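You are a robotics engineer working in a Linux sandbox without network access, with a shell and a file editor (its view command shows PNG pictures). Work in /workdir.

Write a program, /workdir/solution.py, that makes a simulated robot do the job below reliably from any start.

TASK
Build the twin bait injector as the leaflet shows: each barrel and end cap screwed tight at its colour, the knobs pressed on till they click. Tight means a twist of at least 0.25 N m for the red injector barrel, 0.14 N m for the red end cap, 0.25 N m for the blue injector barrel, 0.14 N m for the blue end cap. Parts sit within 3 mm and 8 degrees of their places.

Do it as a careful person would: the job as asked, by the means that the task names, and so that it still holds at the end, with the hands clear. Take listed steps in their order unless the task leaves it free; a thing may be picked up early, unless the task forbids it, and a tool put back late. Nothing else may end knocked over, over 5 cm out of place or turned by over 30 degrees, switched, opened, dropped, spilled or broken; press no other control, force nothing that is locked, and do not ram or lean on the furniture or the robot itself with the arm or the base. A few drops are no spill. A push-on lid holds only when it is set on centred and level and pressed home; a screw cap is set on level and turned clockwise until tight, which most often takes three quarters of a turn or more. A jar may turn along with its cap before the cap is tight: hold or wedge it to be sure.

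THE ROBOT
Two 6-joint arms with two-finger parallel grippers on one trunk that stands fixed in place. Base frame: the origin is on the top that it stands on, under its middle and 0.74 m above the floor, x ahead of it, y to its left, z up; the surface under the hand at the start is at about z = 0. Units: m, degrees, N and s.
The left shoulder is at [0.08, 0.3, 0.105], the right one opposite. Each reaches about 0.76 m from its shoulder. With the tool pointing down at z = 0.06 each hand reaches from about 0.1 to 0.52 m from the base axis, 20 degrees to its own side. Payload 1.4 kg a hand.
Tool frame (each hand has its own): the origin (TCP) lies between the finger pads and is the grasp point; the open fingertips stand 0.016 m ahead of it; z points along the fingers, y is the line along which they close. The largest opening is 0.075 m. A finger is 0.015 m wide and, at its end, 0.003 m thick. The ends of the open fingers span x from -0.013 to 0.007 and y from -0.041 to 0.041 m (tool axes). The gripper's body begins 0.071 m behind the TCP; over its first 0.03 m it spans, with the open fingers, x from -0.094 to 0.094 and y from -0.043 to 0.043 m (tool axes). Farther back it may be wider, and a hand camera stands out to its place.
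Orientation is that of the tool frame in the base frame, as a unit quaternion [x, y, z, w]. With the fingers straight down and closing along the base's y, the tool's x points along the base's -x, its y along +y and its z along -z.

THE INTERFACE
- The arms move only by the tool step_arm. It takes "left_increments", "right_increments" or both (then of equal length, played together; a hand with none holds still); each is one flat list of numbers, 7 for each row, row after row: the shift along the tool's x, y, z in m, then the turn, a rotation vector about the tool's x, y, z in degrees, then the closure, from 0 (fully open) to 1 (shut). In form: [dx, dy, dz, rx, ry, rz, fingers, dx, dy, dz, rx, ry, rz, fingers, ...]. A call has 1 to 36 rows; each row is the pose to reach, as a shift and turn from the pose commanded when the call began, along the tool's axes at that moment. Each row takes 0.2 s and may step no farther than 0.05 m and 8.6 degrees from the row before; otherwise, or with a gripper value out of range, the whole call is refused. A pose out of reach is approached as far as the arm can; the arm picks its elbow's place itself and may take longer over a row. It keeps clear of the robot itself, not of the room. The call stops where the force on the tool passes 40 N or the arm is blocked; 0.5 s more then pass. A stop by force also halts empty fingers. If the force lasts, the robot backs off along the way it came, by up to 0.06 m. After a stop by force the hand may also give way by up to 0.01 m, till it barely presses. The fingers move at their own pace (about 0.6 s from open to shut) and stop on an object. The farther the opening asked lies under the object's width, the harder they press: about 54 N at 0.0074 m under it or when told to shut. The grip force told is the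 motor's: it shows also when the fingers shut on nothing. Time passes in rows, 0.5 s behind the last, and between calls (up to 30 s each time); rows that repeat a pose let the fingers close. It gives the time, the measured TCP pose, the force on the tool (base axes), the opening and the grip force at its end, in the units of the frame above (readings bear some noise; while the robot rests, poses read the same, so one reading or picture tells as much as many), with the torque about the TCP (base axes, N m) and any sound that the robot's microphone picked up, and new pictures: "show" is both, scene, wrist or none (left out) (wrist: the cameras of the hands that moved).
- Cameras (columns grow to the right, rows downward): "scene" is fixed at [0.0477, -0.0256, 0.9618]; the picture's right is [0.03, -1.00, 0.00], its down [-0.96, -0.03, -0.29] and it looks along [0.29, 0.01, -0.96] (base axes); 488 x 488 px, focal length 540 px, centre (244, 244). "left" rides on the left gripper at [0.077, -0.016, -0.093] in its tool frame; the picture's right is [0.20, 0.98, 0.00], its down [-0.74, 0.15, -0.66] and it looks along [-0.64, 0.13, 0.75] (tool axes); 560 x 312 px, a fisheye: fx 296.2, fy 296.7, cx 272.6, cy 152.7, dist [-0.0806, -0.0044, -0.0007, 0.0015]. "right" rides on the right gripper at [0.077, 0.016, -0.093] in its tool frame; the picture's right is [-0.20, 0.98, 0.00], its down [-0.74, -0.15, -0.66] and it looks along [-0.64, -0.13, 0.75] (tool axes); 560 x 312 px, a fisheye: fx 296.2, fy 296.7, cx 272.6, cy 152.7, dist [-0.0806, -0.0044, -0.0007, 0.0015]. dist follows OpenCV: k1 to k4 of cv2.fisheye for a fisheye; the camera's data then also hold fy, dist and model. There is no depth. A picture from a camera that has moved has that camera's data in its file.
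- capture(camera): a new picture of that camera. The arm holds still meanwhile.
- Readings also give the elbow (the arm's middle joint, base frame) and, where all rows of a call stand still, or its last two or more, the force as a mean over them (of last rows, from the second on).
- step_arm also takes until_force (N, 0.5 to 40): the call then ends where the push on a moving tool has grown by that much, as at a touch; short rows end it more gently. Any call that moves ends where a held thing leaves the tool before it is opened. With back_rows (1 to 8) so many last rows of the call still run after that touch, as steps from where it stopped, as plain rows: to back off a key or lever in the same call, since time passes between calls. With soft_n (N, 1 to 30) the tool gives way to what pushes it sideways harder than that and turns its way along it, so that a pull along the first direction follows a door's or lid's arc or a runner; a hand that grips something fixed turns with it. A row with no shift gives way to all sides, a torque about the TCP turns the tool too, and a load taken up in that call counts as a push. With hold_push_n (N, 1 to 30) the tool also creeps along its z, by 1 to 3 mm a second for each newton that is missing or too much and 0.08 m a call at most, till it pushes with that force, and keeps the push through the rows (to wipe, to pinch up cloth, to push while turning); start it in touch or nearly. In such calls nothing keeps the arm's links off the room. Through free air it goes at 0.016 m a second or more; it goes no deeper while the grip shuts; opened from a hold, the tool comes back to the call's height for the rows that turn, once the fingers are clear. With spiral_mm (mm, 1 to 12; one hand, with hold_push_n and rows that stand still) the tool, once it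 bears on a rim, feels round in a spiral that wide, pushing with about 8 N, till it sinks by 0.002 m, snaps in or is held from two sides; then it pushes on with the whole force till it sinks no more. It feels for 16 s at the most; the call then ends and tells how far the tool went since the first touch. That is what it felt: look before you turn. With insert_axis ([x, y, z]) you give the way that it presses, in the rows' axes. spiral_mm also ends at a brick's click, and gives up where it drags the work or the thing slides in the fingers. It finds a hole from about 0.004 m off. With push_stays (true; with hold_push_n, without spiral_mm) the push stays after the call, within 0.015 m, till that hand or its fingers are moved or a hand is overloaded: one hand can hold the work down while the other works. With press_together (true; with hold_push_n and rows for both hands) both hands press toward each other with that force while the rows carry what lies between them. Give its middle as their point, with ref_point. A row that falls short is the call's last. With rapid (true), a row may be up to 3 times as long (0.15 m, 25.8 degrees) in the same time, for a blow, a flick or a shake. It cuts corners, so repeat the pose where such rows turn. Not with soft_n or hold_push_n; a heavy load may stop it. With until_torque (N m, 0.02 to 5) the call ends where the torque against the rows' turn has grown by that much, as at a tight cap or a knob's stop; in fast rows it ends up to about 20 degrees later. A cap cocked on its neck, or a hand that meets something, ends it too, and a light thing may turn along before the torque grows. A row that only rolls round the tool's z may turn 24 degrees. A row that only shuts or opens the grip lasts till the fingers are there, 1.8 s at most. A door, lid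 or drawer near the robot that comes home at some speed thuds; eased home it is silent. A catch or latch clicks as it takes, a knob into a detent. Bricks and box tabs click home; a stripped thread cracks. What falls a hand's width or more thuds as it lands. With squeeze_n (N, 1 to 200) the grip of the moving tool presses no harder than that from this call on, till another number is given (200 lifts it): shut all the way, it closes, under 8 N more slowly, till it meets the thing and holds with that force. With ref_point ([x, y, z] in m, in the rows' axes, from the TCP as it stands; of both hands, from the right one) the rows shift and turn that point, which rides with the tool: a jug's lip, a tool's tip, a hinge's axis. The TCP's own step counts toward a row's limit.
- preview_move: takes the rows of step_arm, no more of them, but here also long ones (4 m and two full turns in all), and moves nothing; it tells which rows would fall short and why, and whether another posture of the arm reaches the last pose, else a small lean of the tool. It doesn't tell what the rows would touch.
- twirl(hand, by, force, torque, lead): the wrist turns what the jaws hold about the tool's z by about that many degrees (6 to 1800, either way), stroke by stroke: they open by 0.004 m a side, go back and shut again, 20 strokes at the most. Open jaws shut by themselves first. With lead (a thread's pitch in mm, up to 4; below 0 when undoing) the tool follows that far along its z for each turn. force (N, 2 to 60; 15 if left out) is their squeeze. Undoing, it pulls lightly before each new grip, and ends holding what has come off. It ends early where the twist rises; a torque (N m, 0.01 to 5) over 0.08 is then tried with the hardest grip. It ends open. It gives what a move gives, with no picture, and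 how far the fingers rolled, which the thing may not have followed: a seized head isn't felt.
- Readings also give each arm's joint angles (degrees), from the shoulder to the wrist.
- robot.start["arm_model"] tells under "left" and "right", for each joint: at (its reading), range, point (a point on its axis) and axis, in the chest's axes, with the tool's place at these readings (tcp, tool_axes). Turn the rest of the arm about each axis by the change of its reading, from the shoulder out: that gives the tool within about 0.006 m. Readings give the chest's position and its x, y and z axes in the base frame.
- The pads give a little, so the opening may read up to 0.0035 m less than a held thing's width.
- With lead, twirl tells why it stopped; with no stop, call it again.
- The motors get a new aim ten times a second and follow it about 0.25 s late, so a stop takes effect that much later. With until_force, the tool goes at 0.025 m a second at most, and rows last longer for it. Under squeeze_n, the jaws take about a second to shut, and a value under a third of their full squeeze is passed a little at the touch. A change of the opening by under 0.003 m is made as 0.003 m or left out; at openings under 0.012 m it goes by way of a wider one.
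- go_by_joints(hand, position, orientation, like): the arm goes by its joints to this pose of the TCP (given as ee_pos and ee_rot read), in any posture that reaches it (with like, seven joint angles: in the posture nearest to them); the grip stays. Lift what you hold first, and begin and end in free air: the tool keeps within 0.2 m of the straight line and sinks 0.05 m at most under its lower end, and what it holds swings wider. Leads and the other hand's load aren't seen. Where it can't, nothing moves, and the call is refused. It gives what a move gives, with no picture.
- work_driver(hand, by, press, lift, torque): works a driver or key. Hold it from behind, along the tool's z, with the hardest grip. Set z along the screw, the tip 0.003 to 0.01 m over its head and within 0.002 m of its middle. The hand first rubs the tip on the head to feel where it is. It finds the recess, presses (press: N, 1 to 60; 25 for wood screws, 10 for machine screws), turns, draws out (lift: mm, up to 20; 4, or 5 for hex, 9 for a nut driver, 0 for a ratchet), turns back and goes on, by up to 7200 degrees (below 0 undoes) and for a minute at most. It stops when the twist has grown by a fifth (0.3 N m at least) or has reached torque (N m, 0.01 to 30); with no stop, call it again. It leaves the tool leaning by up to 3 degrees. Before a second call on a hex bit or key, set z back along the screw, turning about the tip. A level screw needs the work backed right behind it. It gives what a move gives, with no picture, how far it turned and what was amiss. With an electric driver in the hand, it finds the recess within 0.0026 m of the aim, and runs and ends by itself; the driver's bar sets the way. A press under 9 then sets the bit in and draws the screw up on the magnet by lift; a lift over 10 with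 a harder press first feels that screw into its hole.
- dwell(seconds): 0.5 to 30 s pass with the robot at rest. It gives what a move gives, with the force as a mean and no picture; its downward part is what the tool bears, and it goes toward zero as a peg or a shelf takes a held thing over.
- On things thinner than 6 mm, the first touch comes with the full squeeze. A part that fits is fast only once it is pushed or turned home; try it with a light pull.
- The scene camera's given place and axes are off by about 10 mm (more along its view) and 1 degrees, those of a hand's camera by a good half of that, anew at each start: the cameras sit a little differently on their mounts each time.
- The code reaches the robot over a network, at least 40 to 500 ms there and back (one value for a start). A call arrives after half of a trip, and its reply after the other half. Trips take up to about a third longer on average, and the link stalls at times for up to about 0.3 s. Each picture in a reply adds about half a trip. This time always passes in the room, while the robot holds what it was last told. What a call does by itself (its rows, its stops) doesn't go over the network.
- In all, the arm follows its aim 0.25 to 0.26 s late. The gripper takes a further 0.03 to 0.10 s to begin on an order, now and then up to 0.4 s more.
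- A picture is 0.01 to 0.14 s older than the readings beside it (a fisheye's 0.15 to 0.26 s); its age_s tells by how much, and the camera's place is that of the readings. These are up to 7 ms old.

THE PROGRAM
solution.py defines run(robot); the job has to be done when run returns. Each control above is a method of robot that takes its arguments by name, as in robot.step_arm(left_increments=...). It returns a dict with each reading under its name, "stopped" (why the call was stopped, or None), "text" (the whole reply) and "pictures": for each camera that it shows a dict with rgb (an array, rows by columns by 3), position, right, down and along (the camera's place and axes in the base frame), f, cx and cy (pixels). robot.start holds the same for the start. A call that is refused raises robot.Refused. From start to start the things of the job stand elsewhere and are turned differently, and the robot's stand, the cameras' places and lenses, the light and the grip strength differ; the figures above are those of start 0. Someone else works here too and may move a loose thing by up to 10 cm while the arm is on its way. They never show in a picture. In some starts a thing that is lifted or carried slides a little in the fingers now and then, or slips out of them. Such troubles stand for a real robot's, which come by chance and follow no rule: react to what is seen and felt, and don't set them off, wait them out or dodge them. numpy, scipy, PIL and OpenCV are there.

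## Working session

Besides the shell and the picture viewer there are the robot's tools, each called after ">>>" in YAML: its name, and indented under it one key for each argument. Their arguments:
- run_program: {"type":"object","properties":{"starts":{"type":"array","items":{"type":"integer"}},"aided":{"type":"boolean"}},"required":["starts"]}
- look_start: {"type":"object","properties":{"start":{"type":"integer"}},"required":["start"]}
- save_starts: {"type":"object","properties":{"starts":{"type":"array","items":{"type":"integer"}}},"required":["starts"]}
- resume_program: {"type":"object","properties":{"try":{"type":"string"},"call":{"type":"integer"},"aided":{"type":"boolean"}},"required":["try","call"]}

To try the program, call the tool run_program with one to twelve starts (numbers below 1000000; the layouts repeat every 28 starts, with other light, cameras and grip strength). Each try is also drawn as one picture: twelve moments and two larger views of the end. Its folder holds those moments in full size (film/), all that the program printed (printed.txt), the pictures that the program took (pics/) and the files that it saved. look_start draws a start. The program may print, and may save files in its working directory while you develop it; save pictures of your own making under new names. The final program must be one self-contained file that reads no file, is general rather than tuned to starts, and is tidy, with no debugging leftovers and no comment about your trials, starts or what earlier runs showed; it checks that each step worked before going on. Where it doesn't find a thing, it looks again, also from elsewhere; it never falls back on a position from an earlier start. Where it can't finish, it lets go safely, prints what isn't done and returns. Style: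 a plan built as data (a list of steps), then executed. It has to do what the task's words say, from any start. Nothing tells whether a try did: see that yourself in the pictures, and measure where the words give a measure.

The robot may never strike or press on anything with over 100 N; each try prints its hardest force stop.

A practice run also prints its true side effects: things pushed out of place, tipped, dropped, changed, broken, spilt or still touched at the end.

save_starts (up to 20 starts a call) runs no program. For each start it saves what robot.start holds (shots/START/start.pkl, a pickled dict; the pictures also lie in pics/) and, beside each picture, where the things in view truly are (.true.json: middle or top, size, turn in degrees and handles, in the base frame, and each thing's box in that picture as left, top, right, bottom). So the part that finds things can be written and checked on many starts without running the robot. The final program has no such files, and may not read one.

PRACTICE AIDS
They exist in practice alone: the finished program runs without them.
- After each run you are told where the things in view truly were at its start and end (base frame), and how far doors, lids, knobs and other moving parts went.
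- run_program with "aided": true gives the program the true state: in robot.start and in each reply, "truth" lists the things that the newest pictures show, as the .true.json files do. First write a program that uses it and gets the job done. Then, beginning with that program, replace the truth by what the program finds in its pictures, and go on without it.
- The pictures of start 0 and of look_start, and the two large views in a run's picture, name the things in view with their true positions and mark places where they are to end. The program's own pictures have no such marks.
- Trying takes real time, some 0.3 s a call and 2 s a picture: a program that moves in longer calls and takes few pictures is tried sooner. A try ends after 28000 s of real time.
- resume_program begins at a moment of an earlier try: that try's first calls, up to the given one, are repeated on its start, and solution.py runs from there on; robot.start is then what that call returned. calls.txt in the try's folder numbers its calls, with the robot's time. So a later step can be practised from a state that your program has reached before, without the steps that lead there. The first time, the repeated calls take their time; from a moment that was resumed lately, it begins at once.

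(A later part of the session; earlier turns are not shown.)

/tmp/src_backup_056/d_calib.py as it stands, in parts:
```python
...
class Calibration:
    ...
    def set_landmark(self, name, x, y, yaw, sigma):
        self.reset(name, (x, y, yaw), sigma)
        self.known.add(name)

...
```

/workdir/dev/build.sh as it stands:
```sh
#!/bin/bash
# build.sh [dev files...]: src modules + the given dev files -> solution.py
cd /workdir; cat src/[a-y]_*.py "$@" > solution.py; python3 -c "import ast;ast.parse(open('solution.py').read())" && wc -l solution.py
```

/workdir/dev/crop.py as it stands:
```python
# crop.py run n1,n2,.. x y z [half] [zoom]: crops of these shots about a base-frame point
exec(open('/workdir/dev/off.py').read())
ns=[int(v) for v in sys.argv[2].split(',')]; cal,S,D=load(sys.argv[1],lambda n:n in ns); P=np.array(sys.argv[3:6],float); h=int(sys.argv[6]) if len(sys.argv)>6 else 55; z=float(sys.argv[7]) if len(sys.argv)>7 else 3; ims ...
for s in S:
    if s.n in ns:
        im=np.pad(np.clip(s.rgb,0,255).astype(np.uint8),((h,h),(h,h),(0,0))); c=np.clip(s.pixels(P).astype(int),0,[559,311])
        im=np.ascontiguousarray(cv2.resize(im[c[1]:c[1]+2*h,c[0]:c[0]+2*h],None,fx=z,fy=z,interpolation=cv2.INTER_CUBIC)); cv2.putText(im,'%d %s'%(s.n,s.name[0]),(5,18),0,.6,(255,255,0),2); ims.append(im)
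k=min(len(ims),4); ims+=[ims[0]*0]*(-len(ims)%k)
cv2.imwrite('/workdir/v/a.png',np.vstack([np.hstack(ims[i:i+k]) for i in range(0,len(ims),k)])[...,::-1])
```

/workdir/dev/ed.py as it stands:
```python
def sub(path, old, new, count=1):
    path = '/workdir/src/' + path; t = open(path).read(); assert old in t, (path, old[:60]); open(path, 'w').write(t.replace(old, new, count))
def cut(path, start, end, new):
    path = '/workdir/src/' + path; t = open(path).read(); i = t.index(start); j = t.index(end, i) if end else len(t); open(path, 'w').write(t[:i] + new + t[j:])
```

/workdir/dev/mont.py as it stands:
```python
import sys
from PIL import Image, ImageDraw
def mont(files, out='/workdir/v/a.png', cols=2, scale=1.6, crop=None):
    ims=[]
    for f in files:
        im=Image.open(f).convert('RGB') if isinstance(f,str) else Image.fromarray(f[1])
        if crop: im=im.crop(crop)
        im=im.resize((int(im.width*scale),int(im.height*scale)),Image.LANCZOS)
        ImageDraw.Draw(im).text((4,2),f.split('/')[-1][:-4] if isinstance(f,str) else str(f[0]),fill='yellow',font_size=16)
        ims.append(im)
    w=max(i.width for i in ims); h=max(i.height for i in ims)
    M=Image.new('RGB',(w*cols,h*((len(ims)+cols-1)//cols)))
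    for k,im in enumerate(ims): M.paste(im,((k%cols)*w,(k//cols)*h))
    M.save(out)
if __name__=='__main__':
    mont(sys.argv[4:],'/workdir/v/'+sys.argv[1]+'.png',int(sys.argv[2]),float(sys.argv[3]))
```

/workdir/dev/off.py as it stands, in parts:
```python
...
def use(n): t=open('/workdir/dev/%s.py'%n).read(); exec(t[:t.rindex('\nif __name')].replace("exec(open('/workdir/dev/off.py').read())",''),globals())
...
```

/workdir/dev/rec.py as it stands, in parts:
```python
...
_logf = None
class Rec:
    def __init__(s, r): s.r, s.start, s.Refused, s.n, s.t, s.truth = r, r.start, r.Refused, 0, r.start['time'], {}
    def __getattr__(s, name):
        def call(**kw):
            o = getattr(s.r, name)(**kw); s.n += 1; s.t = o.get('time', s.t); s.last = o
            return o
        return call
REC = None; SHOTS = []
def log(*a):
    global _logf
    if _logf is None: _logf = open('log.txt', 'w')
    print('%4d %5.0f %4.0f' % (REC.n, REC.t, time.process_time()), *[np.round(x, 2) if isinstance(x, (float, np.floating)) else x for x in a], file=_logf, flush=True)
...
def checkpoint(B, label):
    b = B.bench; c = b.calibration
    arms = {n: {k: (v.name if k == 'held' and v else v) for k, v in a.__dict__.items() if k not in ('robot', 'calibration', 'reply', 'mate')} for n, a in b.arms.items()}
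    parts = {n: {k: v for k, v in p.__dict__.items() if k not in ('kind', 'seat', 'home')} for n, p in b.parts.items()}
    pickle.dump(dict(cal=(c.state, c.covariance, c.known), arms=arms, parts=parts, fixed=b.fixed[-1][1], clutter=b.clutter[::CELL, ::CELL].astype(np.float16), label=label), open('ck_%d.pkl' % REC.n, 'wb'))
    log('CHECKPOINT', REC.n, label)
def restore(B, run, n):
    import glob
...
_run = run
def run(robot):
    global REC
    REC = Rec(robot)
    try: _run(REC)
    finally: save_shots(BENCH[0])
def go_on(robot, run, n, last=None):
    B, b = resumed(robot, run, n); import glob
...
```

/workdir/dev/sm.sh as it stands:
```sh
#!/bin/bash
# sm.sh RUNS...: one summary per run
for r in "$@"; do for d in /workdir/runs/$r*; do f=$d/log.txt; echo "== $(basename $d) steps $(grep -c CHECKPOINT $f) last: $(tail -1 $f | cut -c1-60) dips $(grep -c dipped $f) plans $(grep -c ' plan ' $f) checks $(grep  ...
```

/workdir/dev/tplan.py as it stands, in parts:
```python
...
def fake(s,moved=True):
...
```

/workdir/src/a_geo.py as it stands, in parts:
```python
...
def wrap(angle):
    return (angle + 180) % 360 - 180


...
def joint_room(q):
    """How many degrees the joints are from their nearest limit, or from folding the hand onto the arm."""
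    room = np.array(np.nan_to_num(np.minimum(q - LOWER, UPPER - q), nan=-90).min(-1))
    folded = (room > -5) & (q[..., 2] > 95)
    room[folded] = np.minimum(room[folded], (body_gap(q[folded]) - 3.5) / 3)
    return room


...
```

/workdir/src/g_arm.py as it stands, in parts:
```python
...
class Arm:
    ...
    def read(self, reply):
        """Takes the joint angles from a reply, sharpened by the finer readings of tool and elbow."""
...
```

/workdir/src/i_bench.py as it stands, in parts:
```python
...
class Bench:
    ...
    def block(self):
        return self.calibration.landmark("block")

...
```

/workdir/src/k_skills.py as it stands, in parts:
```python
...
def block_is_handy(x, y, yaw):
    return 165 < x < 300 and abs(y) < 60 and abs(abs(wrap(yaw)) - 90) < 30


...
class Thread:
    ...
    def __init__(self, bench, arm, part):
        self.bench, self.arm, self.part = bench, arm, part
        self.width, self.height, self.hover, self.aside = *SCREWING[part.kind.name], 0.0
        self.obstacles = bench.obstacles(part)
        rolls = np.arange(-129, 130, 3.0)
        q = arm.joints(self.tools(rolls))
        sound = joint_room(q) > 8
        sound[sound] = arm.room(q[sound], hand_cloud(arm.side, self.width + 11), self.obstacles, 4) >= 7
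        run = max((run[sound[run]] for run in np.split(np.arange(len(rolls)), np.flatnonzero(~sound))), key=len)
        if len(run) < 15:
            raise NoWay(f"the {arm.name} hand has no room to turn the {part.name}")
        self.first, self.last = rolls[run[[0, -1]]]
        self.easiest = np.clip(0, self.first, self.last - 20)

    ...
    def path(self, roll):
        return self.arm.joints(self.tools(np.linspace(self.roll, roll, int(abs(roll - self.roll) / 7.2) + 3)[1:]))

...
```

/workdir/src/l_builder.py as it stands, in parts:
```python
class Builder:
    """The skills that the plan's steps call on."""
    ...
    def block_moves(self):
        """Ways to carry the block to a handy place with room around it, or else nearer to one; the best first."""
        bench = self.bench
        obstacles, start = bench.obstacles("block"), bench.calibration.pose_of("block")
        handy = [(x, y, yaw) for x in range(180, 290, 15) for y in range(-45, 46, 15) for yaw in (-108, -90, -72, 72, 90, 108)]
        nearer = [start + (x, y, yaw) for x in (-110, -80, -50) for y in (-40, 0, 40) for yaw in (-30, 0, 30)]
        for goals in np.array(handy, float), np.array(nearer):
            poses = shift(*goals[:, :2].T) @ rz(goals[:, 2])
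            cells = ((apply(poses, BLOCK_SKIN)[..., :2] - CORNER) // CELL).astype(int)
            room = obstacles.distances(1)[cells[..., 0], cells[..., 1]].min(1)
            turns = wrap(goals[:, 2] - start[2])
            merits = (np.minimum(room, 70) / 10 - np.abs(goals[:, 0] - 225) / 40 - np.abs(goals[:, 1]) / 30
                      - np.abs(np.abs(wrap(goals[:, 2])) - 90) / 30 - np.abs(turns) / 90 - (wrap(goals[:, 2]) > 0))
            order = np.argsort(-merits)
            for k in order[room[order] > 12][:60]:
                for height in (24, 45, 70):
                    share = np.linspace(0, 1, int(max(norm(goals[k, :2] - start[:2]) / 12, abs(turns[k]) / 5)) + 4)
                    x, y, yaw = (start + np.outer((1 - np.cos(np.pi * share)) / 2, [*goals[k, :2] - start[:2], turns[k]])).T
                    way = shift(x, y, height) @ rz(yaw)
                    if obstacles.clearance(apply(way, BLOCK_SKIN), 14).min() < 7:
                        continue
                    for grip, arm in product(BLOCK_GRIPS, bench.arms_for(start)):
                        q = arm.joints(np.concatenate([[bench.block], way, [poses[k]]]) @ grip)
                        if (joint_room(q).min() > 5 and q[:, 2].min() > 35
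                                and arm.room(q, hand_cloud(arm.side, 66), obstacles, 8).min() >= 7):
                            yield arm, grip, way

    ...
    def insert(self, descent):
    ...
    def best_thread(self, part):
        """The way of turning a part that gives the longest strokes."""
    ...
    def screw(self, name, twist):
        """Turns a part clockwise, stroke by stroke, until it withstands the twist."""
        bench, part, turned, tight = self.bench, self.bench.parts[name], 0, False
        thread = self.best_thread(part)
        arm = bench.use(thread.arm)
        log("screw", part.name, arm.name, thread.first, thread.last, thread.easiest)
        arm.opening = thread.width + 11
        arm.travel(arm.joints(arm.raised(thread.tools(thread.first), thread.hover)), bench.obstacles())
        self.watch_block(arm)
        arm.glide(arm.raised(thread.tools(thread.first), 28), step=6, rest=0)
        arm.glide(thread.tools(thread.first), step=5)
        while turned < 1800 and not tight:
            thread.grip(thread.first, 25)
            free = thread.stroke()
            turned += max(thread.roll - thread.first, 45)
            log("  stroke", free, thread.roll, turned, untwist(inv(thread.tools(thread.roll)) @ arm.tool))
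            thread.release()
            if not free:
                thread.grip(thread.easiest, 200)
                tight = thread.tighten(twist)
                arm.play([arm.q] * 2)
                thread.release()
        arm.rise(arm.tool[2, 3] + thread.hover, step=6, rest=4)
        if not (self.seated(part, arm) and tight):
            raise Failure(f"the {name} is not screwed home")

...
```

```bash
cd /workdir; cat > dev/t1.py <<'E'
exec(open('/workdir/dev/off.py').read())
use('tplan')
b=fake(11); B=Builder.__new__(Builder); B.bench=b
for n in ('left board','right board'): b.calibration.known.discard(n)
for yaw in map(int,sys.argv[1:]):
  print('yaw',yaw)
  for x in range(165,300,15):
    o='%d:'%x
    for y in range(-45,46,15):
        b.calibration.set_landmark('block',x,y,yaw,(1,1,1))
        for n,p in b.parts.items(): p.pose=None if 'knob' in n or 'link' in n else b.block@p.seat
        r=[]
        for n in ('red cap','blue cap'):
            try: t=B.best_thread(b.parts[n]); r.append(t.last-t.first)
            except NoWay: r.append(0)
        o+=' %3d/%3d'%tuple(r)
    print(o,flush=True)
E
(OMP_NUM_THREADS=1 python3 dev/t1.py -90 -105 > v/o1.txt &); OMP_NUM_THREADS=1 python3 dev/t1.py 90 -120; sleep 3; cat v/o1.txt
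```

```text
yaw 90
165:  93/ 96  42/  0   0/  0   0/  0   0/  0   0/ 42  96/ 93
180:  96/159  93/ 72  90/ 57  90/ 90  57/ 90  72/ 93 159/ 96
195:  96/ 96  96/ 78  93/ 90  93/ 93  90/ 93  78/ 96  96/ 96
210:  99/ 75  99/ 66  96/ 93  96/ 96  93/ 96  66/ 99  75/ 99
225: 102/ 60 102/ 54  99/ 78  96/ 96  78/ 99  54/102  60/102
240: 105/ 48 102/ 42 102/ 63  90/ 90  63/102  42/102  48/105
255: 108/  0 105/  0 105/ 48  69/ 69  48/105   0/105   0/108
270: 108/  0 108/  0  75/  0  54/ 54   0/ 75   0/108   0/108
285: 111/  0  78/  0  57/  0   0/  0   0/ 57   0/ 78   0/111
yaw -120
165: 234/  0  84/  0 120/  0 120/  0 120/  0 123/ 78 123/ 78
180: 231/ 72  69/  0 120/  0 123/  0 123/  0 126/ 90 126/ 93
195:  84/ 69  57/ 69  84/ 72 126/ 72 126/ 72 129/ 84 129/162
210:  69/ 66  48/ 66  66/ 69 105/ 69 129/ 66 129/ 69 132/189
225:  54/ 69   0/ 69  54/ 66  78/ 66 132/ 66 132/ 60 135/ 90
240:  42/ 72   0/ 69  42/ 69  60/ 66  84/ 66 135/ 48 138/ 69
255:   0/ 75   0/ 72   0/ 72  45/ 69  63/ 57  93/  0 138/ 54
270:   0/ 78   0/ 75   0/ 72   0/ 63  48/ 45  66/  0  93/ 42
285:   0/ 78   0/ 78   0/ 69   0/ 51   0/  0  48/  0  66/  0
yaw -90
165:  96/ 93   0/ 42   0/  0   0/  0   0/  0  42/  0  93/ 96
180: 159/ 96  72/ 93  57/ 90  90/ 90  90/ 57  93/ 72  96/159
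195:  96/ 96  78/ 96  90/ 93  93/ 93  93/ 90  96/ 78  96/ 96
210:  75/ 99  66/ 99  93/ 96  96/ 96  96/ 93  99/ 66  99/ 75
225:  60/102  54/102  78/ 99  96/ 96  99/ 78 102/ 54 102/ 60
240:  48/105  42/102  63/102  90/ 90 102/ 63 102/ 42 105/ 48
255:   0/108   0/105  48/105  69/ 69 105/ 48 105/  0 108/  0
270:   0/108   0/108   0/ 75  54/ 54  75/  0 108/  0 108/  0
285:   0/111   0/ 78   0/ 57   0/  0  57/  0  78/  0 111/  0
yaw -105
165: 111/ 57  45/  0  45/  0  45/  0  48/  0 105/ 48 111/ 87
180: 231/ 81  84/ 75 105/ 57 105/  0 108/  0 108/  0 111/105
195:  87/ 81  69/ 78 108/ 78 108/ 75 111/ 75 111/ 75 114/204
210:  66/ 84  57/ 81  84/ 81 111/ 78 114/ 78 114/ 72 117/ 90
225:  54/ 87  45/ 84  66/ 84 102/ 81 114/ 81 117/ 60 120/ 69
240:  42/ 90   0/ 87  51/ 84  75/ 84 117/ 69 120/ 48 120/ 57
255:   0/ 90   0/ 90   0/ 87  57/ 78  81/ 54 120/  0 123/ 45
```

```bash
cd /workdir; python3 - <<'E'
import sys; sys.path.insert(0,'dev')
from ed import *
sub('k_skills.py','''    return 165 < x < 300 and abs(y) < 60 and abs(abs(wrap(yaw)) - 90) < 30''','''    """Whether the block stands where the hands can turn both end caps."""
    return 186 < x < 250 - 0.3 * abs(y) and abs(y) < 58 and abs(abs(wrap(yaw)) - 90) < 20''')
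sub('l_builder.py','''for x in range(180, 290, 15) for y in range(-45, 46, 15) for yaw in (-108, -90, -72, 72, 90, 108)]''','''for x in (198, 210, 222) for y in range(-45, 46, 15) for yaw in (-102, -90, -78, 78, 90, 102)]''')
sub('l_builder.py','''(np.minimum(room, 70) / 10 - np.abs(goals[:, 0] - 225) / 40 - np.abs(goals[:, 1]) / 30''','''(np.minimum(room, 60) / 12 - np.abs(goals[:, 0] - 212) / 30 - np.abs(goals[:, 1]) / 25''')
sub('k_skills.py','''        sound = joint_room(q) > 8
''','''        sound = joint_room(q) > 5.5
''')
sub('k_skills.py','''        if len(run) < 15:''','''        if len(run) < 12:''')
sub('l_builder.py','''turned += max(thread.roll - thread.first, 45)''','''turned += max(thread.roll - thread.first, 30)''')
E
(OMP_NUM_THREADS=1 timeout 560 python3 dev/tall.py $(seq 0 13) > v/o1.txt 2>&1 &) ; OMP_NUM_THREADS=1 timeout 560 python3 dev/tall.py $(seq 14 26) > v/o2.txt 2>&1; sleep 25; cat v/o1.txt v/o2.txt
```

```text
0 [210.   0. -90.] | red barrel l-10,l-5,l1 [l 237] [r 237] [l 99] [r 99]
1 [210.  45. -90.] [l 240] [l 237] [l 102] [l 219]
2 [210. -45.  90.] | insert at blue r-14,r-8,r2 [r 240] [r 237] [r 102] [r 219]
3 [210.   0. -90.] | insert at red l-14,l-7,l2 | insert at blue r-14,r-6,r2 [l 237] [r 237] [l 99] [r 99]
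4 [210. -45. -90.] [r 237] [r 240] [r 219] [r 102]
5 [210.  45. -90.] | insert at red l-12,l-6,l2 [l 240] [l 237] [l 102] [l 219] | knob at blue r-12,r-6,r2
6 [210.  45.  90.] [l 237] [l 240] [l 219] [l 102] | knob at red l-12,l-6,l2
7 [210.   0. -90.] [l 237] [r 237] [l 99] [r 99]
8 [210.  15. -78.] | insert at blue r-14,r-6,r2 [l 237] [r 237] [l 87] [r 108]
9 [210.   0.  90.] [r 237] [l 237] [r 99] [l 99]
10 [210. -30. -90.] [l 237] | blue barrel r-10,r-5,r1 [r 240] [r 219] [r 102]
11 [210.   0. -90.] [l 237] [r 237] [l 99] [r 99]
12 [210. -15.  90.] | insert at red l-5 | insert at blue r-5 | red barrel l-10,l-5,l0 [r 237] [l 237] [r 99] [l 96]
13 [210. -45. -90.] [r 237] [r 240] [r 219] [r 102] | knob at blue r-12,r-6,r2
14 [ 210.  -45. -102.] | red barrel l-10,l-5,l1 [r 237] [r 240] [r 228] [r 90]
15 [210. -45.  90.] [r 240] [r 237] [r 102] [r 219]
16 [ 210.  -15. -102.] [l 237] | blue barrel r-10,r-5,r1 [r 237] [l 108] [r 87] | knob at blue r-12,r-6,r2
17 [198. -15.  90.] [r 240] [l 237] [r 96] [l 96]
18 [210.   0. -90.] [l 237] [r 237] [l 99] [r 99]
19 [198.  45. -78.] | insert at blue r-14,r-6,r2 | red barrel l-10,l-5,l1 [l 240] [l 237] [l 87] [l 231]
20 [210.   0. -90.] [l 237] [r 237] [l 99] [r 99]
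22 [210.  15.  90.] [r 237] [l 237] [r 96] [l 99]
23 [210. -30. -90.] [l 237] [r 240] [r 219] [r 102] | knob at blue r-11,r-6,r2
24 [210.  30. -90.] [l 240] [r 237] [l 102] [l 219]
25 [210.  15.  90.] [r 237] [l 237] [r 96] [l 99] | link r-4 | knob at red l-12,l-6,l2 | knob at blue r-4
26 [210.  15. -78.] | red barrel l-10,l-5,l1 [l 237] [r 237] [l 87] [r 108] | knob at red l-12,l-5,l2
```

```bash
cd /workdir; python3 - <<'E'
t=open('dev/rec.py').read()
t=t.replace("    log('CHECKPOINT', REC.n, label)\n","    import resource; log('CHECKPOINT', REC.n, label, resource.getrusage(0).ru_maxrss // 1024)\n")
t=t.replace("        def call(**kw):\n","        def call(**kw):\n            if s.t > 4300: raise TooLong()\n")
t=t.replace("class Rec:","class TooLong(BaseException): pass\nclass Rec:")
t=t.replace("    try: _run(REC)\n","    try: _run(REC)\n    except TooLong: log('TROUBLE too long')\n")
open('dev/rec.py','w').write(t)
E
cat dev/lg.sh; dev/build.sh dev/rec.py; python3 -c "import solution"; (nohup sh -c 'for i in $(seq 1 80); do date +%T; free -m | sed -n 2p; ps aux --sort=-rss | head -3 | tail -2 | cut -c1-130; sleep 60; done' > v/mon.txt 2>&1 &)
```

```text
#!/bin/bash
# lg.sh RUN [pattern to drop]: compact log
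for f in /workdir/runs/$1*/log.txt; do echo "== $f"; grep -v "look {\|${2:-zzzz}" $f | cut -c1-220 | sed 's/\(settle \[[^]]*\]\).*/\1/; s/  */ /g'; done
2578 solution.py
```

>>> run_program:
  starts: [28,30,31,32,33,34,35,36,37,40,41,44]
  aided: true

```text
start 28: the simulator could not run this start; take another

start 30: the program ran to its end; ended at 2576 s after 960 calls; force stops 0; side effects: none; picture: runs/058_start30/film.png
truly, at the start (base frame, m): blending block middle [0.319, -0.122, 0.024], turned 10.0 degrees; nozzle insert middle [0.358, 0.115, 0.022], turned -108.0 degrees; seal ring middle [0.279, 0.164, 0.023], turned -90.0 degrees; plunger rod middle [0.402, 0.088, 0.067], turned -90.0 degrees; barrel brace middle [0.222, 0.126, 0.024], turned -90.0 degrees; nozzle insert middle [0.419, -0.281, 0.01], turned 161.0 degrees; seal ring middle [0.238, -0.423, 0.023], turned -84.0 degrees; plunger rod middle [0.352, -0.334, 0.067], turned -84.0 degrees; link bar middle [0.178, -0.392, 0.024], turned -84.0 degrees; red injector barrel middle [0.402, 0.164, 0.055], turned -90.0 degrees; red end cap middle [0.34, 0.164, 0.02], turned -90.0 degrees; push knob middle [0.356, 0.04, 0.012], turned 179.0 degrees; blue injector barrel middle [0.361, -0.409, 0.055], turned -84.0 degrees; blue end cap middle [0.273, -0.482, 0.008], turned 45.0 degrees; push knob middle [0.307, -0.377, 0.023], turned -165.0 degrees; blue t-shirt middle [0.304, 0.387, 0.03], its own corners (two of the hem, then the upper outer ends) [[0.338, 0.5, 0.003], [0.246, 0.392, 0.002], [0.261, 0.378, 0.014], [0.379, 0.426, 0.001]], the middle of its top edge [0.275, 0.324, 0.005], 19% lying open
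truly, at the end (base frame, m): blending block middle [0.215, -0.056, 0.024], turned -92.0 degrees; seal ring middle [0.215, -0.022, 0.036], turned -118.0 degrees; plunger rod middle [0.216, -0.022, 0.112], turned -135.0 degrees; barrel brace middle [0.215, -0.056, 0.084], turned -92.0 degrees; seal ring middle [0.214, -0.09, 0.036], turned -4.0 degrees; plunger rod middle [0.214, -0.09, 0.112], turned -30.0 degrees; link bar middle [0.214, -0.056, 0.153], turned 89.0 degrees; red injector barrel middle [0.216, -0.022, 0.08], turned 127.0 degrees; red end cap middle [0.216, -0.022, 0.121], turned -129.0 degrees; push knob middle [0.216, -0.022, 0.168], turned 126.0 degrees; blue injector barrel middle [0.214, -0.09, 0.08], turned -64.0 degrees; blue end cap middle [0.214, -0.09, 0.121], turned 168.0 degrees; push knob middle [0.214, -0.09, 0.168], turned -27.0 degrees; blue t-shirt middle [0.304, 0.387, 0.03], its own corners (two of the hem, then the upper outer ends) [[0.338, 0.5, 0.003], [0.246, 0.392, 0.002], [0.261, 0.378, 0.014], [0.379, 0.426, 0.001]], the middle of its top edge [0.275, 0.324, 0.005], 19% lying open; injector parts board middle [0.269, -0.381, 0.012], turned -84.0 degrees; leaflet middle [0.547, -0.197, 0.133], turned -84.0 degrees
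screw red cap: the block is not where it was
The injector is built.

start 31: the simulator could not run this start; take another

start 32: the simulator could not run this start; take another

start 33: the program ran to its end; ended at 1124 s after 453 calls; force stops 0; side effects: none; picture: runs/058_start33/film.png
truly, at the start (base frame, m): blending block middle [0.39, 0.124, 0.024], turned -84.0 degrees; nozzle insert middle [0.401, 0.348, 0.021], turned 122.0 degrees; seal ring middle [0.303, 0.361, 0.023], turned -87.0 degrees; plunger rod middle [0.429, 0.291, 0.067], turned -87.0 degrees; barrel brace middle [0.248, 0.321, 0.024], turned -87.0 degrees; nozzle insert middle [0.348, -0.183, 0.022], turned 177.0 degrees; seal ring middle [0.281, -0.194, 0.023], turned -97.0 degrees; plunger rod middle [0.412, -0.133, 0.067], turned -97.0 degrees; link bar middle [0.229, -0.149, 0.024], turned -97.0 degrees; red injector barrel middle [0.411, 0.43, 0.023], turned 42.0 degrees; red end cap middle [0.364, 0.364, 0.02], turned -87.0 degrees; push knob middle [0.293, 0.19, 0.012], turned 122.0 degrees; blue injector barrel middle [0.403, -0.208, 0.055], turned -97.0 degrees; blue end cap middle [0.347, -0.264, 0.008], turned -11.0 degrees; push knob middle [0.347, -0.044, 0.011], turned -76.0 degrees; injector parts board middle [0.34, 0.325, 0.012], turned -87.0 degrees
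truly, at the end (base frame, m): blending block middle [0.203, 0.036, 0.024], turned -91.0 degrees; nozzle insert middle [0.204, 0.07, 0.048], turned 143.0 degrees; seal ring middle [0.303, 0.361, 0.023], turned -87.0 degrees; plunger rod middle [0.429, 0.291, 0.067], turned -87.0 degrees; barrel brace middle [0.248, 0.321, 0.024], turned -87.0 degrees; nozzle insert middle [0.348, -0.183, 0.022], turned 177.0 degrees; seal ring middle [0.281, -0.194, 0.023], turned -97.0 degrees; plunger rod middle [0.412, -0.133, 0.067], turned -97.0 degrees; link bar middle [0.229, -0.149, 0.024], turned -97.0 degrees; red injector barrel middle [0.411, 0.43, 0.023], turned 42.0 degrees; red end cap middle [0.364, 0.364, 0.02], turned -87.0 degrees; push knob middle [0.293, 0.19, 0.012], turned 121.0 degrees; blue injector barrel middle [0.403, -0.208, 0.055], turned -97.0 degrees; blue end cap middle [0.347, -0.264, 0.008], turned -11.0 degrees; push knob middle [0.347, -0.044, 0.011], turned -76.0 degrees; injector parts board middle [0.34, 0.325, 0.012], turned -87.0 degrees
fit insert at red: the left arm fell short
fit insert at red: the right arm fell short
fit insert at blue: no free way for the right arm
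fit insert at blue: no free way for the right arm
fit insert at blue: no free way for the right arm
fit insert at blue: no free way for the right arm
fit insert at blue: no free way for the right arm
fit insert at blue: no free way for the right arm
Not done: fit insert at blue; fit ring at red; fit ring at blue; fit red barrel; screw red barrel; fit blue barrel; screw blue barrel; fit brace; fit rod at red; fit rod at blue; fit red cap; screw red cap; fit blue cap; screw blue cap; fit link; fit knob at red; fit knob at blue; clear hands

start 34: the program ran to its end; ended at 2078 s after 833 calls; force stops 0; side effects: none; picture: runs/058_start34/film.png
truly, at the start (base frame, m): blending block middle [0.405, 0.052, 0.024], turned 142.0 degrees; nozzle insert middle [0.334, 0.314, 0.022], turned 174.0 degrees; seal ring middle [0.321, 0.366, 0.023], turned -85.0 degrees; plunger rod middle [0.45, 0.3, 0.067], turned -85.0 degrees; barrel brace middle [0.267, 0.323, 0.024], turned -85.0 degrees; nozzle insert middle [0.227, -0.094, 0.01], turned 87.0 degrees; seal ring middle [0.28, -0.267, 0.023], turned -86.0 degrees; plunger rod middle [0.397, -0.183, 0.067], turned -86.0 degrees; link bar middle [0.22, -0.233, 0.024], turned -86.0 degrees; red injector barrel middle [0.501, 0.499, 0.019], turned -101.0 degrees; red end cap middle [0.382, 0.37, 0.02], turned -85.0 degrees; push knob middle [0.385, 0.211, 0.011], turned -96.0 degrees; blue injector barrel middle [0.412, -0.293, 0.031], turned 165.0 degrees; blue end cap middle [0.341, -0.263, 0.02], turned -86.0 degrees; push knob middle [0.423, -0.086, 0.011], turned 34.0 degrees; injector parts board middle [0.359, 0.331, 0.012], turned -85.0 degrees
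truly, at the end (base frame, m): blending block middle [0.205, 0.043, 0.024], turned 91.0 degrees; nozzle insert middle [0.206, 0.01, 0.048], turned 59.0 degrees; seal ring middle [0.206, 0.009, 0.036], turned -165.0 degrees; plunger rod middle [0.45, 0.3, 0.067], turned -85.0 degrees; barrel brace middle [0.267, 0.323, 0.024], turned -85.0 degrees; nozzle insert middle [0.205, 0.077, 0.048], turned 14.0 degrees; seal ring middle [0.205, 0.078, 0.043], turned -77.0 degrees; plunger rod middle [0.397, -0.183, 0.067], turned -86.0 degrees; link bar middle [0.22, -0.233, 0.024], turned -86.0 degrees; red injector barrel middle [0.501, 0.499, 0.019], turned -101.0 degrees; red end cap middle [0.382, 0.37, 0.02], turned -85.0 degrees; push knob middle [0.417, 0.145, 0.011], turned -96.0 degrees; blue injector barrel middle [0.413, -0.289, 0.031], turned 94.0 degrees; blue end cap middle [0.341, -0.263, 0.02], turned -86.0 degrees; push knob middle [0.423, -0.086, 0.011], turned 34.0 degrees; injector parts board middle [0.359, 0.33, 0.012], turned -85.0 degrees
fit insert at red: the right arm fell short
fit insert at blue: the insert at blue does not sit in its place
fit ring at blue: the ring at blue does not sit in its place
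fit ring at blue: the ring at blue was not found
fit ring at blue: the ring at blue was not found
fit ring at blue: the ring at blue was not found
fit ring at blue: the ring at blue was not found
fit ring at blue: the ring at blue was not found
Not done: fit ring at blue; fit red barrel; screw red barrel; fit blue barrel; screw blue barrel; fit brace; fit rod at red; fit rod at blue; fit red cap; screw red cap; fit blue cap; screw blue cap; fit link; fit knob at red; fit knob at blue; clear hands

start 35: the simulator could not run this start; take another

start 36: the simulator could not run this start; take another

start 37: the program ran to its end; ended at 2395 s after 1007 calls; force stops 0; side effects: none; picture: runs/058_start37/film.png
truly, at the start (base frame, m): blending block middle [0.416, -0.012, 0.024], turned 91.0 degrees; nozzle insert middle [0.372, 0.325, 0.01], turned -131.0 degrees; seal ring middle [0.321, 0.268, 0.023], turned -90.0 degrees; plunger rod middle [0.444, 0.192, 0.067], turned -90.0 degrees; barrel brace middle [0.264, 0.23, 0.024], turned -90.0 degrees; nozzle insert middle [0.384, -0.264, 0.022], turned 57.0 degrees; seal ring middle [0.344, -0.313, 0.023], turned -92.0 degrees; plunger rod middle [0.47, -0.242, 0.067], turned -92.0 degrees; link bar middle [0.289, -0.272, 0.024], turned -92.0 degrees; red injector barrel middle [0.597, 0.292, 0.019], turned 174.0 degrees; red end cap middle [0.413, 0.25, 0.02], turned -43.0 degrees; push knob middle [0.343, 0.135, 0.011], turned -104.0 degrees; blue injector barrel middle [0.606, -0.424, 0.019], turned -17.0 degrees; blue end cap middle [0.337, -0.374, 0.008], turned -110.0 degrees; push knob middle [0.361, -0.185, 0.011], turned -102.0 degrees; injector parts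 board middle [0.381, -0.276, 0.012], turned -92.0 degrees
truly, at the end (base frame, m): blending block middle [0.2, 0.002, 0.024], turned 90.0 degrees; nozzle insert middle [0.2, -0.032, 0.048], turned 174.0 degrees; seal ring middle [0.2, -0.033, 0.042], turned -176.0 degrees; plunger rod middle [0.444, 0.192, 0.067], turned -90.0 degrees; barrel brace middle [0.264, 0.23, 0.024], turned -90.0 degrees; nozzle insert middle [0.199, 0.036, 0.048], turned -134.0 degrees; seal ring middle [0.344, -0.313, 0.023], turned -92.0 degrees; plunger rod middle [0.47, -0.242, 0.067], turned -92.0 degrees; link bar middle [0.289, -0.272, 0.024], turned -92.0 degrees; red injector barrel middle [0.597, 0.292, 0.019], turned 174.0 degrees; red end cap middle [0.413, 0.25, 0.02], turned -43.0 degrees; push knob middle [0.343, 0.135, 0.011], turned -104.0 degrees; blue injector barrel middle [0.606, -0.424, 0.019], turned -17.0 degrees; blue end cap middle [0.337, -0.374, 0.008], turned -110.0 degrees; push knob middle [0.361, -0.185, 0.011], turned -102.0 degrees; blue t-shirt middle [0.354, 0.487, 0.03], its own corners (two of the hem, then the upper outer ends) [[0.388, 0.6, 0.003], [0.296, 0.492, 0.002], [0.311, 0.478, 0.014], [0.429, 0.526, 0.001]], the middle of its top edge [0.325, 0.424, 0.005], 19% lying open
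fit ring at red: the ring at red does not sit in its place
fit ring at red: argument of type 'NoneType' is not iterable
fit ring at red: argument of type 'NoneType' is not iterable
fit ring at red: argument of type 'NoneType' is not iterable
fit ring at red: argument of type 'NoneType' is not iterable
fit ring at red: argument of type 'NoneType' is not iterable
Not done: fit ring at red; fit ring at blue; fit red barrel; screw red barrel; fit blue barrel; screw blue barrel; fit brace; fit rod at red; fit rod at blue; fit red cap; screw red cap; fit blue cap; screw blue cap; fit link; fit knob at red; fit knob at blue; clear hands

start 40: the program did not end by itself; ended at 135 s after 59 calls; force stops 0; side effects: none; picture: runs/058_start40/film.png
truly, at the start (base frame, m): blending block middle [0.29, 0.018, 0.024], turned 92.0 degrees; nozzle insert middle [0.256, 0.137, 0.008], turned -164.0 degrees; seal ring middle [0.313, 0.266, 0.023], turned -88.0 degrees; plunger rod middle [0.439, 0.195, 0.067], turned -88.0 degrees; barrel brace middle [0.257, 0.226, 0.024], turned -88.0 degrees; nozzle insert middle [0.393, -0.42, 0.008], turned -174.0 degrees; seal ring middle [0.333, -0.311, 0.023], turned -97.0 degrees; plunger rod middle [0.465, -0.251, 0.067], turned -97.0 degrees; link bar middle [0.282, -0.266, 0.024], turned -97.0 degrees; red injector barrel middle [0.449, 0.3, 0.031], turned -138.0 degrees; red end cap middle [0.391, 0.317, 0.016], turned -99.0 degrees; push knob middle [0.355, 0.168, 0.023], turned 146.0 degrees; blue injector barrel middle [0.455, -0.327, 0.055], turned -97.0 degrees; blue end cap middle [0.394, -0.319, 0.02], turned -97.0 degrees; push knob middle [0.338, -0.2, 0.023], turned 142.0 degrees; injector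 parts board middle [0.373, -0.278, 0.012], turned -97.0 degrees
truly, at the end (base frame, m): blending block middle [0.212, -0.01, 0.024], turned 91.0 degrees; nozzle insert middle [0.256, 0.137, 0.008], turned -164.0 degrees; seal ring middle [0.313, 0.266, 0.023], turned -88.0 degrees; plunger rod middle [0.439, 0.195, 0.067], turned -88.0 degrees; barrel brace middle [0.257, 0.226, 0.024], turned -88.0 degrees; nozzle insert middle [0.393, -0.42, 0.008], turned -174.0 degrees; seal ring middle [0.333, -0.311, 0.023], turned -97.0 degrees; plunger rod middle [0.465, -0.251, 0.067], turned -97.0 degrees; link bar middle [0.282, -0.266, 0.024], turned -97.0 degrees; red injector barrel middle [0.449, 0.3, 0.031], turned -138.0 degrees; red end cap middle [0.391, 0.317, 0.016], turned -99.0 degrees; push knob middle [0.355, 0.168, 0.023], turned 146.0 degrees; blue injector barrel middle [0.455, -0.327, 0.055], turned -97.0 degrees; blue end cap middle [0.394, -0.319, 0.02], turned -97.0 degrees; push knob middle [0.338, -0.2, 0.023], turned 142.0 degrees; blue t-shirt middle [0.354, 0.487, 0.03], its own corners (two of the hem, then the upper outer ends) [[0.388, 0.6, 0.003], [0.296, 0.492, 0.002], [0.311, 0.478, 0.014], [0.429, 0.526, 0.001]], the middle of its top edge [0.325, 0.424, 0.005], 19% lying open

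start 41: the simulator could not run this start; take another

start 44: the simulator could not run this start; take another
```

```bash
cd /workdir; paste - - - - < v/mon.txt | awk '{print $1,$4,$10,$14,$19,$20}' | head -70 | awk 'NR%3==1'; ls runs | grep 058; dev/sm.sh 058 | cut -c1-170; tail -3 runs/058_start40/log.txt; cat runs/058_start40/printed.txt | tail
```

```text
058_start28
058_start30
058_start31
058_start32
058_start33
058_start34
058_start35
058_start36
058_start37
058_start40
058_start41
058_start44
== 058_start28 steps 0 last:    0     0    1 STEP look around dips 0 plans 0 checks 0
== 058_start30 steps 22 last:  960  2576  180 CHECKPOINT 960 clear hands 979 dips 14 plans 18 checks 19
 581  1598  151 TROUBLE screw red cap Failure('the block is not where it was') 
== 058_start31 steps 0 last:    0     0    1 STEP look around dips 0 plans 0 checks 0
== 058_start32 steps 0 last:    0     0    1 STEP look around dips 0 plans 0 checks 0
== 058_start33 steps 3 last:  449  1110  168 TROUBLE fit insert at blue NoWay('no free wa dips 1 plans 10 checks 1
 127   322  112 TROUBLE fit insert at red Failure('the left arm fell short') 
 131   330  112 TROUBLE fit insert at red Failure('the right arm fell short') 
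 219   544  130 TROUBLE fit insert at blue NoWay('no free way for the right arm') 
 265   658  138 TROUBLE fit insert at blue NoWay('no free way for the right arm') 
 311   771  146 TROUBLE fit insert at blue NoWay('no free way for the right arm') 
 357   884  155 TROUBLE fit insert at blue NoWay('no free way for the right arm') 
 403   997  162 TROUBLE fit insert at blue NoWay('no free way for the right arm') 
 449  1110  168 TROUBLE fit insert at blue NoWay('no free way for the right arm') 
== 058_start34 steps 5 last:  829  2067  281 TROUBLE fit ring at blue Failure('the ring a dips 2 plans 5 checks 19
  79   213   66 TROUBLE fit insert at red Failure('the right arm fell short') 
 198   499   93 TROUBLE fit insert at blue Failure('the insert at blue does not sit in its place') 
 329   818  118 TROUBLE fit ring at blue Failure('the ring at blue does not sit in its place') 
 429  1076  160 TROUBLE fit ring at blue Failure('the ring at blue was not found') 
 529  1332  198 TROUBLE fit ring at blue Failure('the ring at blue was not found') 
 629  1576  225 TROUBLE fit ring at blue Failure('the ring at blue was not found') 
 729  1819  251 TROUBLE fit ring at blue Failure('the ring at blue was not found') 
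 829  2067  281 TROUBLE fit ring at blue Failure('the ring at blue was not found') 
== 058_start35 steps 0 last:    0     0    1 STEP look around dips 0 plans 0 checks 0
== 058_start36 steps 0 last:    0     0    1 STEP look around dips 0 plans 0 checks 0
== 058_start37 steps 4 last:  dips 2 plans 3 checks 16
 168   423   79 TROUBLE fit ring at red Failure('the ring at red does not sit in its place') 
 337   831  118 TROUBLE fit ring at red TypeError("argument of type 'NoneType' is not iterable") Traceback (most recent call last):
 504  1230  157 TROUBLE fit ring at red TypeError("argument of type 'NoneType' is not iterable") Traceback (most recent call last):
 671  1619  183 TROUBLE fit ring at red TypeError("argument of type 'NoneType' is not iterable") Traceback (most recent call last):
 838  2003  206 TROUBLE fit ring at red TypeError("argument of type 'NoneType' is not iterable") Traceback (most recent call last):
1005  2387  233 TROUBLE fit ring at red TypeError("argument of type 'NoneType' is not iterable") Traceback (most recent call last):
== 058_start40 steps 1 last:   57   131   24   set down [207.52  -8.48  90.24] dips 0 plans 0 checks 0
== 058_start41 steps 0 last:    0     0    1 STEP look around dips 0 plans 0 checks 0
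== 058_start44 steps 0 last:    0     0    1 STEP look around dips 0 plans 0 checks 0
  54   120   24   settle [-0.38 -0.27  2.24] [ 0.15  0.05 -0.16 -0.16 -0.07  0.02]
  55   123   24   settle [ 0.06 -0.29  2.84] [ 0.15  0.16 -0.09 -0.23 -0.07  0.02]
  57   131   24   set down [207.52  -8.48  90.24]
```

```bash
cd /workdir; grep -A14 -m1 "TypeError" runs/058_start37/log.txt | cut -c1-160; dev/lg.sh 058_start37 'settle' | awk '$1>=120 && $1<=170' | cut -c1-170;  dev/lg.sh 058_start34 'settle' | awk '$1>=245 && $1<=335' | cut -c1-170
```

```text
 337   831  118 TROUBLE fit ring at red TypeError("argument of type 'NoneType' is not iterable") Traceback (most recent call last):
  File "solution.py", line 2466, in execute
    getattr(builder, step.skill)(*step.arguments)
    ~~~~~~~~~~~~~~~~~~~~~~~~~~~~^^^^^^^^^^^^^^^^^
  File "solution.py", line 2365, in fit
    transfer = self.fetch(name)
  File "solution.py", line 2346, in fetch
    self.bench.locate(part)
    ~~~~~~~~~~~~~~~~~^^^^^^
  File "solution.py", line 1638, in locate
    if part.pose is None and not (shots and self.seek(part, shots, wrong)):
                                            ~~~~~~~~~^^^^^^^^^^^^^^^^^^^^
  File "solution.py", line 1571, in seek
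    shot.ignore(self.lookalikes(part))
    ~~~~~~~~~~~^^^^^^^^^^^^^^^^^^^^^^^
 121 309 72 check insert at blue 0.85 [-0.11 0.17 0.57 1.12 0.27 -0.01] ('T', [199, 36, 48], 0)
 122 314 72 CHECKPOINT 122 fit insert at blue 631
 122 314 72 STEP fit ring at red
 127 329 74 inspect ring at red 2 0.84 0 [332.36 267.31 20.9 ] 0.21 1.75
 127 329 74 plan ring at red left 1.74 True [206.88 -32.79 58.2 ] [ 0.5 13.63 21.63 0. -178.46 -23.49]
 129 334 74 take ring at red 0.77 [-0. -0. 0.] [-0.71 0.13 -0.03]
 134 347 74 gripped 5.9 11.3 6.6 [ -0. 0. 0. 0. 0. -10.]
 137 352 75 held 0.68 [ 2.38 0.86 4.33 15.84 9.19 1.69]
 142 364 76 held 0.74 [-2. -1.52 1.85 -1.05 -0.23 -0.15]
 146 370 76 held 0.74 [-0.48 -0.07 0.29 0. 0.52 -0. ]
 153 386 77 check ring at red 0.63 [ -0.6 0.38 7.95 14.34 -15.64 0.05] ('T', [200, -33, 42], 22)
 156 391 77 check ring at red 0.68 [ 0.24 0.79 7.92 14.02 -18.61 -0.05] ('T', [200, -33, 42], 22)
 161 408 78 pressed [-2.28 2.09 -0.42]
 164 411 78 check ring at red 0.77 [ 0.68 0. 5.85 10.51 -16.71 0.02] ('T', [200, -33, 42], 22)
 167 418 79 check ring at red 0.7 [ 0.18 0.46 7.32 11.78 -16.63 -0.13] ('T', [200, -33, 42], 22)
 168 423 79 TROUBLE fit ring at red Failure('the ring at red does not sit in its place') 
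 248 609 98 inspect ring at red 2 0.82 0 [330.82 366.72 21.29] 0.4 83.27
 248 609 99 plan ring at red left 1.85 True [209.17 10.71 58.2 ] [ 0.5 -13.63 21.63 -0. -178.46 23.49]
 250 615 99 take ring at red 0.83 [-0. -0. 0.] [-0.17 0.02 -0.09]
 257 634 99 gripped 6.1 14.2 6.6 [ 0. 0. 0. 0. 0. -29.98]
 260 638 99 held 0.84 [ 0.57 0.36 -1.05 0.49 2.6 -0.53]
 265 665 109 held 0.73 [-0.2 0.13 0.48 -0.37 0.05 -0.08]
 269 670 109 held 0.72 [-0.09 -0.21 0.56 0.42 0.04 0.07]
 274 678 109 check ring at red 0.7 [ 0.14 0.26 0.41 0.57 2.05 -0. ] ('T', [206, 9, 36], 0)
 275 687 111 CHECKPOINT 275 fit ring at red 718
 275 687 111 STEP fit ring at blue
 280 700 113 inspect ring at blue 2 0.83 0 [ 279.17 -267.53 20.77] 0.2 67.64
 280 700 113 plan ring at blue right 1.66 True [210.06 79.23 58.2 ] [ 0.5 13.63 21.63 0. -178.46 -23.49]
 282 704 113 take ring at blue 0.73 [0. 0. 0.] [-0.58 0.1 -0.36]
 287 717 114 gripped 6.1 12.9 6.6 [ -0. -0. 0. -0. -0. -40.03]
 290 722 114 held 0.7 [ 2.2 1.89 -0.11 4.24 11.37 1.55]
 295 735 115 held 0.64 [-2.2 -2.33 3.16 -3.23 1.39 0.07]
 299 740 115 held 0.67 [-0.47 -0.11 -0.28 2.56 -0.27 0.1 ]
 312 775 116 check ring at blue 0.62 [-1.36 0.83 6.22 13.72 5.77 -0.03] ('T', [206, 78, 44], 24)
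 315 780 116 check ring at blue 0.62 [-0.08 -0.79 8.83 18.77 9.39 0.08] ('T', [206, 78, 44], 24)
 322 804 117 pressed [-2.96 -1.44 -3.52]
 325 807 117 check ring at blue 0.68 [ 0.24 0.3 6.71 16.82 7.25 0.01] ('T', [205, 78, 43], 18)
 328 813 118 check ring at blue 0.71 [-0.59 0. 8.07 18.51 6.74 0.15] ('T', [205, 78, 43], 18)
 329 818 118 TROUBLE fit ring at blue Failure('the ring at blue does not sit in its place') 
```

```bash
cd /workdir; python3 dev/crop.py 058_start37 136,137,141,142,145,146,152,153,155,156,163,164 207 -33 52 60 2.6; grep "settle" runs/058_start37/log.txt | awk '$1>=130 && $1<=162' | cut -c1-50
```

```text
 131   340   74   settle [0.74 0.53 0.32] [ 0.25 -
 132   344   74   settle [0.48 0.12 0.32] [ 0.25 -
 144   370   76   settle [-0.81  0.    0.48] [ 0.1
 147   375   76   settle [-0.3   0.58 -0.11] [ 0.1
 148   378   76   settle [0.16 0.7  0.06] [ 0.19  
 149   381   76   settle [ 0.28  0.35 -0.02] [ 0.1
 160   404   78   settle [ 0.11 -0.53 -0.03] [ 0.1
```

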